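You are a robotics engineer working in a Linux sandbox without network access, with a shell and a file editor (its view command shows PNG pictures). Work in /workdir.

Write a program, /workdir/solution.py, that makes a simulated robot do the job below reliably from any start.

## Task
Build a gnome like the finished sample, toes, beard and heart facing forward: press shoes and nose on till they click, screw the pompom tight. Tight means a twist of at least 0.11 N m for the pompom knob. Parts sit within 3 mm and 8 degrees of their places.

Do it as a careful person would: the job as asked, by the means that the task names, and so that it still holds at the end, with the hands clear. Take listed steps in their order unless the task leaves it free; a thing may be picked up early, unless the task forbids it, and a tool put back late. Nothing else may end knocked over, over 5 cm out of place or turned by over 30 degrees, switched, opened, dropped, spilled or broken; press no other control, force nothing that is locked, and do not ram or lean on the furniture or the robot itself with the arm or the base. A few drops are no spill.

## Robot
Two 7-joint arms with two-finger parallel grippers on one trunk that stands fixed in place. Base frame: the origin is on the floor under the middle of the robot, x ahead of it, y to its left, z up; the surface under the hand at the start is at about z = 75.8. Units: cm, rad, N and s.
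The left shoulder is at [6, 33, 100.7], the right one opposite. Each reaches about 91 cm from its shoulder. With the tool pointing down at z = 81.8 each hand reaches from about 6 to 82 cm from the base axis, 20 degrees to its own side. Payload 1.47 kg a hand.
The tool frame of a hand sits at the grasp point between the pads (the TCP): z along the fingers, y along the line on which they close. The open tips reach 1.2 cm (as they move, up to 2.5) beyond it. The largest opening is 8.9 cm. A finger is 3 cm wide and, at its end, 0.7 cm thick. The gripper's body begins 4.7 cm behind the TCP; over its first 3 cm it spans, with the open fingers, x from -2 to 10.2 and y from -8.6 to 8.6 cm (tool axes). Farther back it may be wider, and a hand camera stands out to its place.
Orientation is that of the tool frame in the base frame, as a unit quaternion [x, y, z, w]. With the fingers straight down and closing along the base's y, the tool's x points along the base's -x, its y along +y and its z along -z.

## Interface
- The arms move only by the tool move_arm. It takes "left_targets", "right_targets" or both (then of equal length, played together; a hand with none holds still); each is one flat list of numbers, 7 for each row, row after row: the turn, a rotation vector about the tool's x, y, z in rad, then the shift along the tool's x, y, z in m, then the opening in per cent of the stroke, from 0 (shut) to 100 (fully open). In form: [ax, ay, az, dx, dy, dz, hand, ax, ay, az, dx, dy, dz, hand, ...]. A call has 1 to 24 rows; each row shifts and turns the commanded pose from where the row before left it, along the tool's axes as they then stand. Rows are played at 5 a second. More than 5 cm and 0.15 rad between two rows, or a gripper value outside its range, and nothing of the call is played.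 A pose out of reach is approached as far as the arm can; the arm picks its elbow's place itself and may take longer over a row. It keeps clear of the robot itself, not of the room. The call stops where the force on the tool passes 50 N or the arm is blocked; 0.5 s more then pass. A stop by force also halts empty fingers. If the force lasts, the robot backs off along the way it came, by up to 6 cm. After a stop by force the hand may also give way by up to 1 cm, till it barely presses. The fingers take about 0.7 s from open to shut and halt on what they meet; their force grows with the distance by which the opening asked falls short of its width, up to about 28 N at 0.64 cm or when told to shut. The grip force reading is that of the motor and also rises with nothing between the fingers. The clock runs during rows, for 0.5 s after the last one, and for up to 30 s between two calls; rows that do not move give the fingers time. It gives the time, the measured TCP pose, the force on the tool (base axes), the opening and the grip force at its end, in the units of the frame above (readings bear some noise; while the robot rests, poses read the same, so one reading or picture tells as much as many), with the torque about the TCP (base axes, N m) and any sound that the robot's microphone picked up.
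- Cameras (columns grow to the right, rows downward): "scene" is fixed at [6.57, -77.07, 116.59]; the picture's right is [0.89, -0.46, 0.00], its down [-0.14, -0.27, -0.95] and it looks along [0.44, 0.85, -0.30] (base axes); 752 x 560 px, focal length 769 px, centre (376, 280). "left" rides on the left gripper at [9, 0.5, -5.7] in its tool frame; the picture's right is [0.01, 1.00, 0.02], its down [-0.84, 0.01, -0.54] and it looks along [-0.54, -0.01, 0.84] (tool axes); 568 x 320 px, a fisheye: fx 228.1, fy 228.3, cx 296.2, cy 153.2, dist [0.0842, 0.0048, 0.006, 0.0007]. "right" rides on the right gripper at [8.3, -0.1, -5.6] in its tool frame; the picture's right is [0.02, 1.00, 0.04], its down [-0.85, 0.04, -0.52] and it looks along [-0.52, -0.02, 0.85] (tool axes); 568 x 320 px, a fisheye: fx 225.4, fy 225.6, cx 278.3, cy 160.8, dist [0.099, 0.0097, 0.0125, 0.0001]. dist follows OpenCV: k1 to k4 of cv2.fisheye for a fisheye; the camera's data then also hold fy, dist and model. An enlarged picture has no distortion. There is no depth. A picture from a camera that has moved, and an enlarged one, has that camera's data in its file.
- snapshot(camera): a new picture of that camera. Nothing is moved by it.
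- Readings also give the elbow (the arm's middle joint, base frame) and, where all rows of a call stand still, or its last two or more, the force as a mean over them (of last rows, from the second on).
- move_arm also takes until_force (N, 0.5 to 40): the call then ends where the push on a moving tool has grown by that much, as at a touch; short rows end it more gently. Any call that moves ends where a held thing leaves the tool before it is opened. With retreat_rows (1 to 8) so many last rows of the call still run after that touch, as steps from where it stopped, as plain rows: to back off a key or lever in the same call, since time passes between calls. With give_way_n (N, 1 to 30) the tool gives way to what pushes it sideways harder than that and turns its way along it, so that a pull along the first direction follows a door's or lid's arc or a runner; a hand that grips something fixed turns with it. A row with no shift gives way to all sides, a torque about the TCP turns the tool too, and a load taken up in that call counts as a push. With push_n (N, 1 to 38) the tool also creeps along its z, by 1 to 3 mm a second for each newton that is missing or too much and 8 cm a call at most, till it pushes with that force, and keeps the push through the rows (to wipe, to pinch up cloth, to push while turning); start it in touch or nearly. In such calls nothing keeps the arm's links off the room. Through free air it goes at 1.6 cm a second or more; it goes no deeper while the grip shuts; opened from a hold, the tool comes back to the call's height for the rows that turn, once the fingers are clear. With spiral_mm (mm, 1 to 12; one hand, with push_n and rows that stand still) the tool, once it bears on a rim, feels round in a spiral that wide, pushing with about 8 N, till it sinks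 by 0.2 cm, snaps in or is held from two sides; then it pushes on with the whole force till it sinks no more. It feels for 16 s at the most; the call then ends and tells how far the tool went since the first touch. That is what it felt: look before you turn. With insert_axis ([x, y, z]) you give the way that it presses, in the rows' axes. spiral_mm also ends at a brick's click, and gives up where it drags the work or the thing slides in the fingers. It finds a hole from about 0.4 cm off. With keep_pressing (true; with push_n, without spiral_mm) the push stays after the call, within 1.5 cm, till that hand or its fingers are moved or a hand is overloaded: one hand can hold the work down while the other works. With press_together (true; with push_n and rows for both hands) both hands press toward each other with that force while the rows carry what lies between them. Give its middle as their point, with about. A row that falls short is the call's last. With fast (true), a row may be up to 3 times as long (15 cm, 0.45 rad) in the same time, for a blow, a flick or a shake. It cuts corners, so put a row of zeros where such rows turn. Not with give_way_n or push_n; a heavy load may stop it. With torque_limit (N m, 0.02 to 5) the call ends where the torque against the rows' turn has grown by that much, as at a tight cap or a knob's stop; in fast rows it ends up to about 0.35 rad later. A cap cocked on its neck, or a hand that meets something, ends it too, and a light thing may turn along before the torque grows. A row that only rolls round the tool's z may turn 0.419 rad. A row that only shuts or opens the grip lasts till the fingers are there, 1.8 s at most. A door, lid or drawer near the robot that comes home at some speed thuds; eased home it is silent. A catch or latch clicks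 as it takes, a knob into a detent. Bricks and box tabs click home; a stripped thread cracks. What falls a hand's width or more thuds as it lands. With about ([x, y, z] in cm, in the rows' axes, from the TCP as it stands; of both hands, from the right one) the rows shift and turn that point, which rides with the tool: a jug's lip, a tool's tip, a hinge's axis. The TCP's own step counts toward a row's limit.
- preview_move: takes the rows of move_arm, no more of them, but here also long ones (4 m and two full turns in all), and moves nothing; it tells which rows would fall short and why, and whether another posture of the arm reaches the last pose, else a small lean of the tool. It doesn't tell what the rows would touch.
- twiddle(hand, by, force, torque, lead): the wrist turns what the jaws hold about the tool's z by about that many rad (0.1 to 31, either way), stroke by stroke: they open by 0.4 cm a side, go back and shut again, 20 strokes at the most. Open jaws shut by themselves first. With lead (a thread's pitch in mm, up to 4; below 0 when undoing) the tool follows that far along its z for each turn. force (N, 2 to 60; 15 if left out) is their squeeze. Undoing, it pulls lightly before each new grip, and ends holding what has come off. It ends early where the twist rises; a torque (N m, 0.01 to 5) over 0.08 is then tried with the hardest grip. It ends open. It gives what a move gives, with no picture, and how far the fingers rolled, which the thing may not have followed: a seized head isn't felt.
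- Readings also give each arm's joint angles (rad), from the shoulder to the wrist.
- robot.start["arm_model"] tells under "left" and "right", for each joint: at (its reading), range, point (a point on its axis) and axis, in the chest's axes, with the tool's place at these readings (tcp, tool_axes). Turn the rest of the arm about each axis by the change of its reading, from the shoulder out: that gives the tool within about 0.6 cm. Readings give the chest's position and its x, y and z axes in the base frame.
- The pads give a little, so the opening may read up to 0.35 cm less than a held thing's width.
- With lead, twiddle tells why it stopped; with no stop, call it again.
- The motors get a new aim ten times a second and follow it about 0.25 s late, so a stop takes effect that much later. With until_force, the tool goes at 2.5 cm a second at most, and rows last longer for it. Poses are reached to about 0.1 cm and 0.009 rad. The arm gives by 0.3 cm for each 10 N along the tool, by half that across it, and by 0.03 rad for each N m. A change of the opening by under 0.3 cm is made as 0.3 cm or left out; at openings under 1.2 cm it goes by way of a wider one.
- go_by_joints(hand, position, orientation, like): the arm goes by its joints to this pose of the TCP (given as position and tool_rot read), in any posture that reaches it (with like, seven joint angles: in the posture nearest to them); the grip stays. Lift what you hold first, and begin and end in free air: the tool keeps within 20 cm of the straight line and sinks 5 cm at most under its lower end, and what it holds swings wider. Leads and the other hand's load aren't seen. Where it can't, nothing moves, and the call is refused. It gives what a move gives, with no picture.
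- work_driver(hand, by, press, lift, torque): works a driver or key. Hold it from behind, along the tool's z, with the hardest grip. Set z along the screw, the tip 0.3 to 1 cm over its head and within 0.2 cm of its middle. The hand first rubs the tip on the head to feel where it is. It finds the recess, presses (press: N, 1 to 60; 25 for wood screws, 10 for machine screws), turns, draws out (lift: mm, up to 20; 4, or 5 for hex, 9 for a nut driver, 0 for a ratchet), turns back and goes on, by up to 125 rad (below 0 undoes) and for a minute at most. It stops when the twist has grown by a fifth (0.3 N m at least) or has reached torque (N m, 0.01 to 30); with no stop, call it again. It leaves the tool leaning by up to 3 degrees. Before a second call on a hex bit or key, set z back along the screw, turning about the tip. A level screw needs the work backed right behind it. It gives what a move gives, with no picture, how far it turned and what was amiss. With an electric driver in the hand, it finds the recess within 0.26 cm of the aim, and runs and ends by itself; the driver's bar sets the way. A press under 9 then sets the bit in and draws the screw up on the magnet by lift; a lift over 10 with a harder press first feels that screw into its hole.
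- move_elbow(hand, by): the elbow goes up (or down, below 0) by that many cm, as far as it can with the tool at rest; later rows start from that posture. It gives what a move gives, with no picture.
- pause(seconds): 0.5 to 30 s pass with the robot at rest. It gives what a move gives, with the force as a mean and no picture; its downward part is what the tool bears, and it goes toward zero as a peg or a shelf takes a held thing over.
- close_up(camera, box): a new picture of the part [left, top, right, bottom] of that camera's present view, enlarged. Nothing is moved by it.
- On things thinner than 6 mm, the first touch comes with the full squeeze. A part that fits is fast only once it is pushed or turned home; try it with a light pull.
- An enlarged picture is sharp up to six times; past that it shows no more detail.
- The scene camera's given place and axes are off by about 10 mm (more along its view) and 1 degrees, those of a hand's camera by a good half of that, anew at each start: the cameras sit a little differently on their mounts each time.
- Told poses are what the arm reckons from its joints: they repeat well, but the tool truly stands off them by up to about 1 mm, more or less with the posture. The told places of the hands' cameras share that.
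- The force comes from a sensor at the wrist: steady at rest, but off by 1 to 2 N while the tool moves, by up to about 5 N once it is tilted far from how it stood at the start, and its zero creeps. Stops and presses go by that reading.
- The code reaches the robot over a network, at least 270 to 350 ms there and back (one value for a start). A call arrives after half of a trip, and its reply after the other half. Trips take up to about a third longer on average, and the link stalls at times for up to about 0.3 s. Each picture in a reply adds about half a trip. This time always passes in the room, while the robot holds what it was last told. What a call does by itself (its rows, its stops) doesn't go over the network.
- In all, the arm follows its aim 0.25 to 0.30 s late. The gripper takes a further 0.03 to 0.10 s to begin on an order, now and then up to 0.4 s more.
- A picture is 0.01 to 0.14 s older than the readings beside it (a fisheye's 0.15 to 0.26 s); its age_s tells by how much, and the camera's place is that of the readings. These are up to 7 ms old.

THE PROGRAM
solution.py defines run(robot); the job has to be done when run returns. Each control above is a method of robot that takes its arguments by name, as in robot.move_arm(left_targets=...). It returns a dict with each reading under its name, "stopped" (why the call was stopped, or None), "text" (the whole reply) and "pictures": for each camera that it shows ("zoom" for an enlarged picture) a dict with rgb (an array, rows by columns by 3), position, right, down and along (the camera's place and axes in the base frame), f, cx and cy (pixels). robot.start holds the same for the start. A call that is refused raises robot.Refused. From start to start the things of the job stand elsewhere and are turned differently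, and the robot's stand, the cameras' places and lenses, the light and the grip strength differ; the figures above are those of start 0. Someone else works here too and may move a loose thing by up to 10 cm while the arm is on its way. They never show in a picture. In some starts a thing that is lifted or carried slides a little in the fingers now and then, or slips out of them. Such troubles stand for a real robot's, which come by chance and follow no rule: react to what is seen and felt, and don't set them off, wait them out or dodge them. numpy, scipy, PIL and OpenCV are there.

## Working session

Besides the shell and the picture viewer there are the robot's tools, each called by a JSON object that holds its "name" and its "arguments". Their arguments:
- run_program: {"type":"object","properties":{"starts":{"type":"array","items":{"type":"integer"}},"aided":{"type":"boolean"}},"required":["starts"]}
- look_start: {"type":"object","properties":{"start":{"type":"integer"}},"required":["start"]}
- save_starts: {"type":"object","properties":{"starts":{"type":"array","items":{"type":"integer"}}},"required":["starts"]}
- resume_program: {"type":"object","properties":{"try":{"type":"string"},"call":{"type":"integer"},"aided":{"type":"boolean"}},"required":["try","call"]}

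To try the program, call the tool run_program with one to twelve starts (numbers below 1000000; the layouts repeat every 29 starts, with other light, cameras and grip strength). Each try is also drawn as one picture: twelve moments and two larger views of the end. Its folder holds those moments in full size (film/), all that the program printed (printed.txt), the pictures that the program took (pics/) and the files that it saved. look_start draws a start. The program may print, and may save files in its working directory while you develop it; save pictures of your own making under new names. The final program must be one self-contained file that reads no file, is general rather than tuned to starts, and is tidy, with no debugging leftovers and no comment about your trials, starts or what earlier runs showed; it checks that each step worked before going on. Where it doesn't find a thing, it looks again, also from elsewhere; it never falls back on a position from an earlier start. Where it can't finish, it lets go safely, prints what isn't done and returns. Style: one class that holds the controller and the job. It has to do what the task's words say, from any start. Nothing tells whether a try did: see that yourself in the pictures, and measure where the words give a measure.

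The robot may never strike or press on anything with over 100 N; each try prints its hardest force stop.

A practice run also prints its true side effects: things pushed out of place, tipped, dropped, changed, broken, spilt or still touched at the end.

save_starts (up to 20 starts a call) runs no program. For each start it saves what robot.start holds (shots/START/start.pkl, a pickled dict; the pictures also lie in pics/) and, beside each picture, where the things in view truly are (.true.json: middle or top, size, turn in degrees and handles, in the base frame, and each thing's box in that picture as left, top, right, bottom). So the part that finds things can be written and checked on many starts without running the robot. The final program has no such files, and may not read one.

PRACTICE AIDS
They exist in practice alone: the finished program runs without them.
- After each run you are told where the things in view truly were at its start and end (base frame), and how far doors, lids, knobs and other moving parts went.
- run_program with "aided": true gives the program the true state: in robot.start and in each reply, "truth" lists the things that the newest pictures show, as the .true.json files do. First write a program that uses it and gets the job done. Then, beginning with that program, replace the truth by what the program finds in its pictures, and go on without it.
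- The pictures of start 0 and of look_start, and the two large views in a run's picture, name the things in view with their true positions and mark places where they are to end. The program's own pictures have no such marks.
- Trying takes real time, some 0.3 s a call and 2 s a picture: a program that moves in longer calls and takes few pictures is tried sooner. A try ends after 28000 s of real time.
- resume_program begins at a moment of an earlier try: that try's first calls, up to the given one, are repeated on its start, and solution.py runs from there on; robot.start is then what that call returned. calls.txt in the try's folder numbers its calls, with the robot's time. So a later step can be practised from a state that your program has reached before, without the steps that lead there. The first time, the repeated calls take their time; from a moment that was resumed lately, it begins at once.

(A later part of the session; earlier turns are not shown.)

View /workdir/runs/011_start0/film.png

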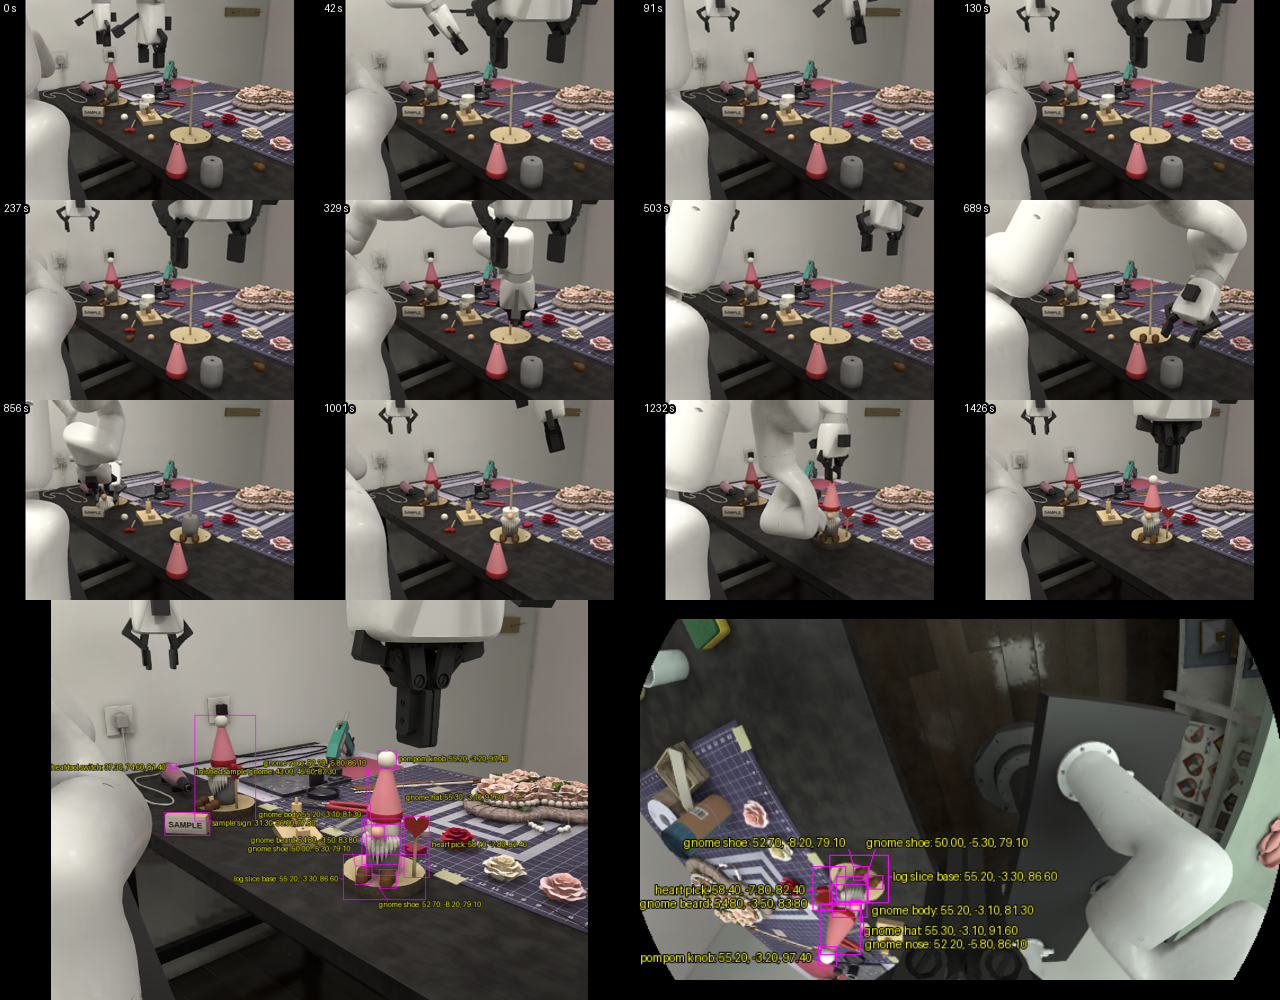

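```bash
cd /workdir; wc runs/011_start*/log.txt; head -130 runs/011_start0/log.txt | cut -c1-200
```

```text
   872  20556  96681 runs/011_start0/log.txt
   126   2510  12344 runs/011_start1/log.txt
   177   3447  17239 runs/011_start3/log.txt
  1175  26513 126264 total
#39 t66   tour left edge 61 table 75.90
#76 t130   tour right edge 67 table 75.87
#76 t130   found base [54.84 -3.07 75.83] -126 up [0. 0. 1.]
#76 t130   found sample [43.   45.98 75.98] -160 up [-0. -0.  1.]
#76 t130   found hat [ 40.33 -18.8   75.89] 0 up [-0. -0.  1.]
#76 t130   found body [ 45.85 -26.8   75.87] -0 up [-0. -0.  1.]
#76 t130   found beard [51.65 24.37 82.75] -176 up [0. 0. 1.]
#76 t130   found heart [44.55 21.88 76.53] 71 up [-1. -0. -0.]
#76 t130   found pompom [41.33 25.36 75.9 ] 0 up [0. 0. 1.]
#76 t130   found nose [43.11  3.57 75.88] 0 up [ 0. -0.  1.]
#76 t130   found shoe1 [31.32 25.84 75.86] -100 up [0. 0. 1.]
#76 t130   found shoe2 [ 61.75 -28.18  75.82] 87 up [ 0. -0.  1.]
#76 t130 == shoe1
#86 t170   fit0 shoe1 None [31.31 25.83 75.82] -100.3 d [ 0.01 -0.02 -0.04] [-0.  -0.  -0.1] sup 1.00 len 28 err [-0. -0. -0.] -0
#90 t177    move r [31.06 24.53 79.16] F [0.2, -0.6, 2.7] tw -0.00 w 2.28 stops so far: 1, the hardest at 50 N stopped in row 1 (right hand): the force on the tool passed its limit at 50 N (the readin
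#90 t177 !! stopped in row 1 (right hand): the force on the tool passed its limit at 50 N (the readings are from after the stop); the commanded pose is now the measured one
#91 t179    move r [30.95 23.82 86.37] F [0.1, 0.0, 0.7] tw -0.01 w 2.28 stops so far: 1, the hardest at 50 N
#92 t181    go_b r [48.16 -0.1  98.24] F [0.1, -0.2, 0.6] tw 0.00 w 2.28 stops so far: 1, the hardest at 50 N
#93 t182    go_b r [ 49.23 -20.81 105.37] F [0.2, -3.1, 2.1] tw 0.01 w 0.0 heard: thud stops so far: 1, the hardest at 50 N stopped (right hand): the held thing left the tool; the commanded pose is no
#93 t182 !! clear stopped (right hand): the held thing left the tool; the commanded pose is now the measured one
#94 t184    go_b r [ 41.94 -35.39 109.39] F [-0.1, -0.3, 0.2] tw -0.00 w 0.0 stops so far: 1, the hardest at 50 N
#95 t186    go_b r [ 29.99 -43.99 111.87] F [-0.2, 0.0, 0.0] tw 0.01 w 0.0 stops so far: 1, the hardest at 50 N
#96 t188    move l [ 29.98  44.05 111.8 ] F [-0.1, -0.3, 0.0] tw -0.00 w 8.88 stops so far: 1, the hardest at 50 N
#97 t190    go_b l [ 39.26  38.88 111.73] F [-0.4, -0.2, -0.1] tw 0.00 w 8.88 stops so far: 1, the hardest at 50 N
#98 t192    go_b l [ 47.17  29.49 109.88] F [-0.3, -0.3, 0.2] tw 0.01 w 8.88 stops so far: 1, the hardest at 50 N
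#99 t193    move l [ 47.16  29.54 109.87] F [-0.2, -0.4, 0.3] tw 0.00 w 8.88 stops so far: 1, the hardest at 50 N
#101 t200    go_b l [ 47.66  17.21 111.82] F [-0.3, -0.3, -0.1] tw 0.00 w 8.88 stops so far: 1, the hardest at 50 N
#102 t201    move l [ 47.66  17.23 111.82] F [-0.4, -0.4, 0.0] tw 0.00 w 8.88 stops so far: 1, the hardest at 50 N
#104 t203    go_b l [ 48.36   7.87 107.35] F [-0.2, 0.0, 0.2] tw 0.00 w 8.88 stops so far: 1, the hardest at 50 N
#105 t204    move l [ 48.33   7.87 107.34] F [-0.3, 0.1, 0.1] tw 0.00 w 8.88 stops so far: 1, the hardest at 50 N
#107 t207    go_b l [ 46.72  12.04 106.27] F [-0.5, -0.3, 0.2] tw -0.02 w 8.88 stops so far: 1, the hardest at 50 N
#108 t209    go_b l [ 44.06  13.6  106.36] F [-0.3, -0.3, 0.0] tw -0.02 w 8.88 stops so far: 1, the hardest at 50 N
#109 t210    move l [ 44.1   13.62 106.37] F [-0.4, -0.3, -0.1] tw -0.01 w 8.88 stops so far: 1, the hardest at 50 N
#111 t212    go_b l [ 53.96  12.48 108.46] F [-0.5, -0.1, 0.5] tw -0.02 w 8.88 stops so far: 1, the hardest at 50 N
#112 t214    go_b l [ 64.11  12.86 107.19] F [-0.8, -0.2, 0.1] tw 0.01 w 8.88 stops so far: 1, the hardest at 50 N
#113 t215    move l [ 64.08  12.85 107.2 ] F [-0.3, 0.0, 0.1] tw -0.01 w 8.88 stops so far: 1, the hardest at 50 N
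#115 t217    go_b l [ 64.55  30.37 107.24] F [-0.2, -0.3, 0.3] tw -0.01 w 8.88 stops so far: 1, the hardest at 50 N
#116 t218    move l [ 64.57  30.34 107.26] F [-0.2, -0.3, 0.1] tw -0.00 w 8.88 stops so far: 1, the hardest at 50 N
#118 t220    go_b l [ 53.34  34.76 109.17] F [-0.8, 0.1, 0.2] tw -0.01 w 8.88 stops so far: 1, the hardest at 50 N
#119 t222    go_b l [ 42.83  37.71 106.36] F [-0.7, 0.1, -0.1] tw 0.01 w 8.88 stops so far: 1, the hardest at 50 N
#120 t223    move l [ 42.86  37.7  106.36] F [-0.7, 0.1, -0.1] tw 0.00 w 8.88 stops so far: 1, the hardest at 50 N
#122 t225    go_b l [ 46.75  32.72 108.64] F [-0.3, -0.1, 0.3] tw -0.01 w 8.88 stops so far: 1, the hardest at 50 N
#123 t227    go_b l [ 49.68  26.95 109.49] F [-0.2, -0.3, 0.4] tw 0.01 w 8.88 stops so far: 1, the hardest at 50 N
#124 t229    go_b l [ 51.07  20.47 108.94] F [-0.5, -0.1, 0.6] tw 0.01 w 8.88 stops so far: 1, the hardest at 50 N
#125 t230    move l [ 51.04  20.44 108.9 ] F [-0.4, -0.3, 0.4] tw 0.01 w 8.88 stops so far: 1, the hardest at 50 N
#127 t233    go_b l [ 42.39  36.   112.88] F [0.0, -0.5, 0.3] tw -0.01 w 8.88 stops so far: 1, the hardest at 50 N
#128 t234    go_b l [ 30.07  44.   111.88] F [-0.3, -0.6, 0.0] tw -0.00 w 8.88 stops so far: 1, the hardest at 50 N
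#128 t234   tour left edge 61 table 75.87
#129 t237    move r [ 30.07 -43.98 111.83] F [-0.3, 0.0, 0.5] tw 0.01 w 8.88 stops so far: 1, the hardest at 50 N
#130 t239    go_b r [ 42.   -39.73 112.61] F [-0.4, -0.1, 0.3] tw 0.00 w 8.88 stops so far: 1, the hardest at 50 N
#131 t241    go_b r [ 53.03 -30.08 109.9 ] F [-0.3, 0.3, 0.4] tw 0.01 w 8.88 stops so far: 1, the hardest at 50 N
#132 t243    move r [ 53.03 -30.1  109.88] F [-0.3, 0.0, 0.3] tw -0.00 w 8.88 stops so far: 1, the hardest at 50 N
#134 t250    go_b r [ 53.12 -17.12 111.72] F [-0.6, -0.3, -0.2] tw -0.00 w 8.88 stops so far: 1, the hardest at 50 N
#135 t251    move r [ 53.14 -17.16 111.7 ] F [-0.6, -0.3, -0.3] tw -0.00 w 8.88 stops so far: 1, the hardest at 50 N
#137 t253    go_b r [ 54.16  -7.32 107.54] F [-0.2, -0.3, 1.0] tw 0.00 w 8.88 stops so far: 1, the hardest at 50 N
#138 t254    move r [ 54.18  -7.32 107.49] F [0.3, 0.1, 1.5] tw 0.01 w 8.88 stops so far: 1, the hardest at 50 N
#140 t257    go_b r [ 53.31 -11.64 106.33] F [-0.4, -0.1, 0.6] tw 0.00 w 8.88 stops so far: 1, the hardest at 50 N
#141 t259    go_b r [ 50.47 -13.28 106.56] F [-0.2, -1.0, 0.2] tw -0.00 w 8.88 stops so far: 1, the hardest at 50 N
#142 t260    move r [ 50.49 -13.25 106.58] F [-0.2, -0.9, 0.1] tw -0.01 w 8.88 stops so far: 1, the hardest at 50 N
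#144 t262    go_b r [ 61.06 -12.08 108.59] F [-0.2, -1.0, -0.3] tw 0.00 w 8.88 stops so far: 1, the hardest at 50 N
#145 t264    go_b r [ 70.48 -12.56 107.44] F [-1.0, -0.9, -0.8] tw 0.00 w 8.88 stops so far: 1, the hardest at 50 N
#146 t266    move r [ 70.49 -12.57 107.39] F [-0.8, -0.8, -0.8] tw 0.01 w 8.88 stops so far: 1, the hardest at 50 N
#148 t269    go_b r [ 71.07 -30.2  107.44] F [-0.4, -0.8, 0.1] tw 0.00 w 8.88 stops so far: 1, the hardest at 50 N
#149 t270    move r [ 71.07 -30.22 107.44] F [-0.5, -0.8, -0.1] tw 0.01 w 8.88 stops so far: 1, the hardest at 50 N
#151 t273    go_b r [ 60.45 -34.48 109.18] F [-0.4, -0.9, -0.2] tw 0.01 w 8.88 stops so far: 1, the hardest at 50 N
#152 t275    go_b r [ 49.33 -37.5  106.59] F [-1.0, -1.1, -1.1] tw 0.01 w 8.88 stops so far: 1, the hardest at 50 N
#153 t276    move r [ 49.37 -37.45 106.59] F [-0.6, -0.9, -0.5] tw -0.00 w 8.88 stops so far: 1, the hardest at 50 N
#155 t278    go_b r [ 54.35 -32.43 108.76] F [-0.3, -0.4, -0.4] tw 0.01 w 8.88 stops so far: 1, the hardest at 50 N
#156 t281    go_b r [ 57.1  -26.99 109.56] F [-0.2, -0.2, -0.1] tw 0.01 w 8.88 stops so far: 1, the hardest at 50 N
#157 t282    go_b r [ 57.34 -20.91 108.87] F [0.0, 0.6, -0.3] tw 0.01 w 8.88 stops so far: 1, the hardest at 50 N
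#158 t283    move r [ 57.32 -20.93 108.9 ] F [-0.5, 0.3, 0.0] tw 0.02 w 8.88 stops so far: 1, the hardest at 50 N
#160 t286    go_b r [ 45.49 -37.34 114.57] F [-0.4, 0.2, 0.3] tw 0.00 w 8.88 stops so far: 1, the hardest at 50 N
#161 t288    go_b r [ 29.99 -43.99 111.8 ] F [-0.3, 0.1, 0.6] tw 0.01 w 8.88 stops so far: 1, the hardest at 50 N
#161 t288   tour right edge 67 table 75.87
#161 t288   fit1 base None [54.84 -3.07 75.85] -126.1 d [-0.01 -0.    0.01] [ 0.1 -0.  -0.3] sup 0.95 len 87 err [ 0.   0.1 -0. ] -0
#161 t288   fit2 sample None [43.02 46.01 75.99] -160.4 d [-0.03 -0.02  0.01] [-0.  0. -0.] sup 0.92 len 77 err [0.  0.4 0.2] 1
#161 t288   fit3 hat None [ 40.31 -18.8   75.86] -0.0 d [-0.02  0.   -0.03] [ 0.   0.1 -0. ] sup 0.99 len 160 err [ 0.  -0.1  0.1]
#161 t288   fit4 body None [ 45.79 -26.83  75.85] 0.0 d [-0.06 -0.03 -0.03] [-0.1  0.1  0. ] sup 0.92 len 160 err [-0. -0.  0.]
#161 t288   fit5 beard None [51.66 24.37 82.73] -176.1 d [-0.01 -0.   -0.01] [ 0.  -0.   0.1] sup 0.93 len 178 err [0.  0.  0.1] -0
#161 t288   fit6 heart None [44.57 21.89 76.56] 80.8 d [-0.02  0.01 -0.01] [ 0.1  0.  -0. ] sup 0.93 len 130 err [ 0.  -0.1  0.2] -157
#161 t288   fit7 pompom None [41.34 25.36 75.89] -0.0 d [ 0.    0.   -0.01] [-0. -0. -0.] sup 1.00 len 47 err [ 0.  -0.   0.1]
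#161 t288   fit8 nose None [43.11  3.56 75.88] 0.0 d [-0.01 -0.01 -0.  ] [-0. -0. -0.] sup 1.00 len 34 err [ 0.  -0.   0.1]
#161 t288   fit9 shoe1 None [29.17 25.72 75.95] -132.2 d [ 0.49 -2.08  0.13] [ -0.   -0.  -31.9] sup 0.08 len 6 err [-7.8 18.8  0.1] -163
#161 t288   fit10 shoe2 None [ 61.75 -28.19  75.82] 87.5 d [-0.01  0.    0.  ] [ 0.  -0.   0.1] sup 0.91 len 63 err [-0. -0. -0.] -1
#161 t288   found shoe1 [36.02  6.   75.85] 32 up [0. 0. 1.]
#161 t288 == shoe1
#162 t296    move l [ 29.99  44.   111.88] F [-0.4, 0.1, 0.3] tw -0.01 w 4.28 stops so far: 1, the hardest at 50 N
#163 t297    go_b l [ 41.63  26.93 100.66] F [-0.2, -0.6, 0.1] tw -0.01 w 4.28 stops so far: 1, the hardest at 50 N
#164 t300    go_b l [37.76  7.19 86.42] F [0.2, -0.5, 0.1] tw 0.00 w 4.28 stops so far: 1, the hardest at 50 N
#165 t302    move l [36.16  9.71 86.42] F [-0.2, -0.5, -0.1] tw -0.00 w 4.28 stops so far: 1, the hardest at 50 N
#167 t304    move l [39.34  4.47 86.35] F [0.0, -0.3, -0.1] tw -0.01 w 4.28 stops so far: 1, the hardest at 50 N
#169 t306    move l [37.76  7.08 86.41] F [-0.2, -0.2, -0.2] tw -0.01 w 4.28 stops so far: 1, the hardest at 50 N
#169 t306   fit11 shoe1 None [35.92  6.01 75.79] 31.5 d [-0.08  0.07 -0.06] [ 0.   0.  -0.3] sup 0.99 len 27 err [-0.  -0.  -0.1] 1
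#170 t307    move l [37.68  7.1  86.39] F [-0.3, -0.4, 0.2] tw -0.00 w 4.28 stops so far: 1, the hardest at 50 N
#171 t311    move l [37.09  6.74 79.52] F [-0.1, -0.6, 0.0] tw 0.00 w 4.28 stops so far: 1, the hardest at 50 N
#172 t312    move l [37.06  6.75 78.96] F [-0.3, -0.4, 0.5] tw -0.00 w 4.28 stops so far: 1, the hardest at 50 N
#173 t314    move l [37.06  6.76 78.98] F [-0.3, -0.3, 0.7] tw -0.01 w 2.44 stops so far: 1, the hardest at 50 N
#174 t314   fit12 shoe1 left [35.89  6.06 75.82] 31.5 d [-0.01  0.06  0.03] [ 0.  -0.2  0. ] sup 0.89 len 9 err [-0.1 -0.  -0. ] 1
#175 t316    move l [37.09  6.69 85.97] F [-0.3, -0.3, 0.3] tw -0.01 w 2.44 stops so far: 1, the hardest at 50 N
#176 t318    go_b l [ 39.3    5.43 100.53] F [-0.4, -0.4, 0.2] tw -0.02 w 2.44 stops so far: 1, the hardest at 50 N
#177 t320    go_b l [ 47.01  -1.53 105.13] F [-0.2, -0.4, 0.0] tw -0.01 w 2.44 stops so far: 1, the hardest at 50 N
#178 t322    go_b l [ 53.46  -9.73 109.32] F [-0.2, -0.4, 0.1] tw -0.02 w 2.39 stops so far: 1, the hardest at 50 N
#179 t324    go_b l [52.94 -9.07 87.16] F [0.1, 0.1, -1.0] tw 0.00 w 2.39 stops so far: 1, the hardest at 50 N
#180 t325    move l [ 55.38 -10.81  87.19] F [-0.3, -0.2, -0.1] tw -0.01 w 2.39 stops so far: 1, the hardest at 50 N
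#182 t328    move l [50.44 -7.31 87.17] F [-0.2, -0.3, -0.1] tw -0.00 w 2.39 stops so far: 1, the hardest at 50 N
#184 t329    move l [52.92 -9.05 87.21] F [-0.3, -0.3, 0.5] tw 0.00 w 2.39 stops so far: 1, the hardest at 50 N
#184 t329   fit13 base None [54.79 -3.12 75.92] -126.1 d [ 0.07 -0.01  0.07] [-0.  0. -0.] sup 0.80 len 39 err [-0.   0.1  0. ] -0
#185 t329   fit14 shoe1 left [53.78 -7.9  83.97] -129.2 d [-0.05 -0.01 -0.09] [-1.  -2.2 -2.8] sup 0.75 len 7 err [ 0.2  0.1 -0.1] 4
#186 t331    move l [52.84 -9.24 87.34] F [-0.3, 0.1, 0.4] tw -0.01 w 2.39 stops so far: 1, the hardest at 50 N
#187 t334    move l [52.77 -9.28 82.99] F [-0.4, 0.0, 0.2] tw 0.00 w 2.39 stops so far: 1, the hardest at 50 N
#188 t334   fit15 shoe1 left [53.68 -8.01 79.75] -126.6 d [-0.01 -0.   -0.06] [-0.2 -0.  -0.4] sup 0.83 len 7 err [ 0.2  0.2 -0.1] 3
#189 t336    move l [52.77 -9.3  82.58] F [-0.3, 0.0, 0.4] tw -0.01 w 2.39 stops so far: 1, the hardest at 50 N
#190 t337    move l [52.77 -9.27 82.36] F [-0.1, -0.3, 0.2] tw -0.01 w 2.39 stops so far: 1, the hardest at 50 N
#191 t338    move l [52.79 -9.27 82.19] F [-0.4, 0.3, 0.6] tw -0.01 w 2.39 stops so far: 1, the hardest at 50 N
#192 t339    move l [52.79 -9.28 82.19] F [-1.3, 1.1, 3.5] tw -0.01 w 2.39 stops so far: 1, the hardest at 50 N
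#192 t339   feed 0.22:-0 0.39:0 0.39:3 h 0.83
#193 t340    move l [52.79 -9.31 82.81] F [-0.4, 0.3, 0.2] tw -0.01 w 2.39 stops so far: 1, the hardest at 50 N
#194 t340   fit16 shoe1 left [53.7  -8.02 79.64] -126.4 d [-0.01 -0.    0.07] [-0.1  0.3 -0.3] sup 0.82 len 7 err [ 0.2  0.1 -0. ] 3
#195 t342    move l [52.68 -9.49 82.52] F [-0.3, 0.4, -0.1] tw -0.01 w 2.39 stops so far: 1, the hardest at 50 N
#196 t343    move l [52.71 -9.47 82.27] F [-0.2, -0.1, -0.4] tw -0.01 w 2.39 stops so far: 1, the hardest at 50 N
#197 t344    move l [52.69 -9.51 82.19] F [-0.5, -0.1, 1.5] tw 0.00 w 2.39 stops so far: 1, the hardest at 50 N
#198 t345    move l [52.7  -9.51 82.19] F [-1.6, 0.6, 4.2] tw -0.00 w 2.39 stops so far: 1, the hardest at 50 N
#198 t345   feed 0.25:-0 0.33:2 0.33:4 h 0.90
#199 t347    move l [52.72 -9.48 82.69] F [0.2, 0.0, 0.4] tw -0.00 w 2.39 stops so far: 1, the hardest at 50 N
#200 t347   fit17 shoe1 left [53.65 -8.16 79.53] -126.5 d [-0.05 -0.    0.02] [-0.1 -0.  -0.2] sup 0.91 len 8 err [ 0.2  0.2 -0. ] 3
#201 t348    move l [52.87 -9.18 82.5 ] F [-0.7, 0.1, 0.4] tw -0.02 w 2.39 stops so far: 1, the hardest at 50 N
#202 t350    move l [52.86 -9.2  82.24] F [-0.3, 0.2, 0.3] tw -0.01 w 2.39 stops so far: 1, the hardest at 50 N
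#203 t351    move l [52.88 -9.2  82.1 ] F [-0.3, 0.4, 0.4] tw -0.00 w 2.39 stops so far: 1, the hardest at 50 N
#204 t352    move l [52.9  -9.18 82.  ] F [-0.5, 1.2, 1.8] tw 0.00 w 2.39 stops so far: 1, the hardest at 50 N
#205 t353    move l [52.9  -9.11 81.98] F [-1.8, 2.2, 4.9] tw 0.01 w 2.39 stops so far: 1, the hardest at 50 N
```

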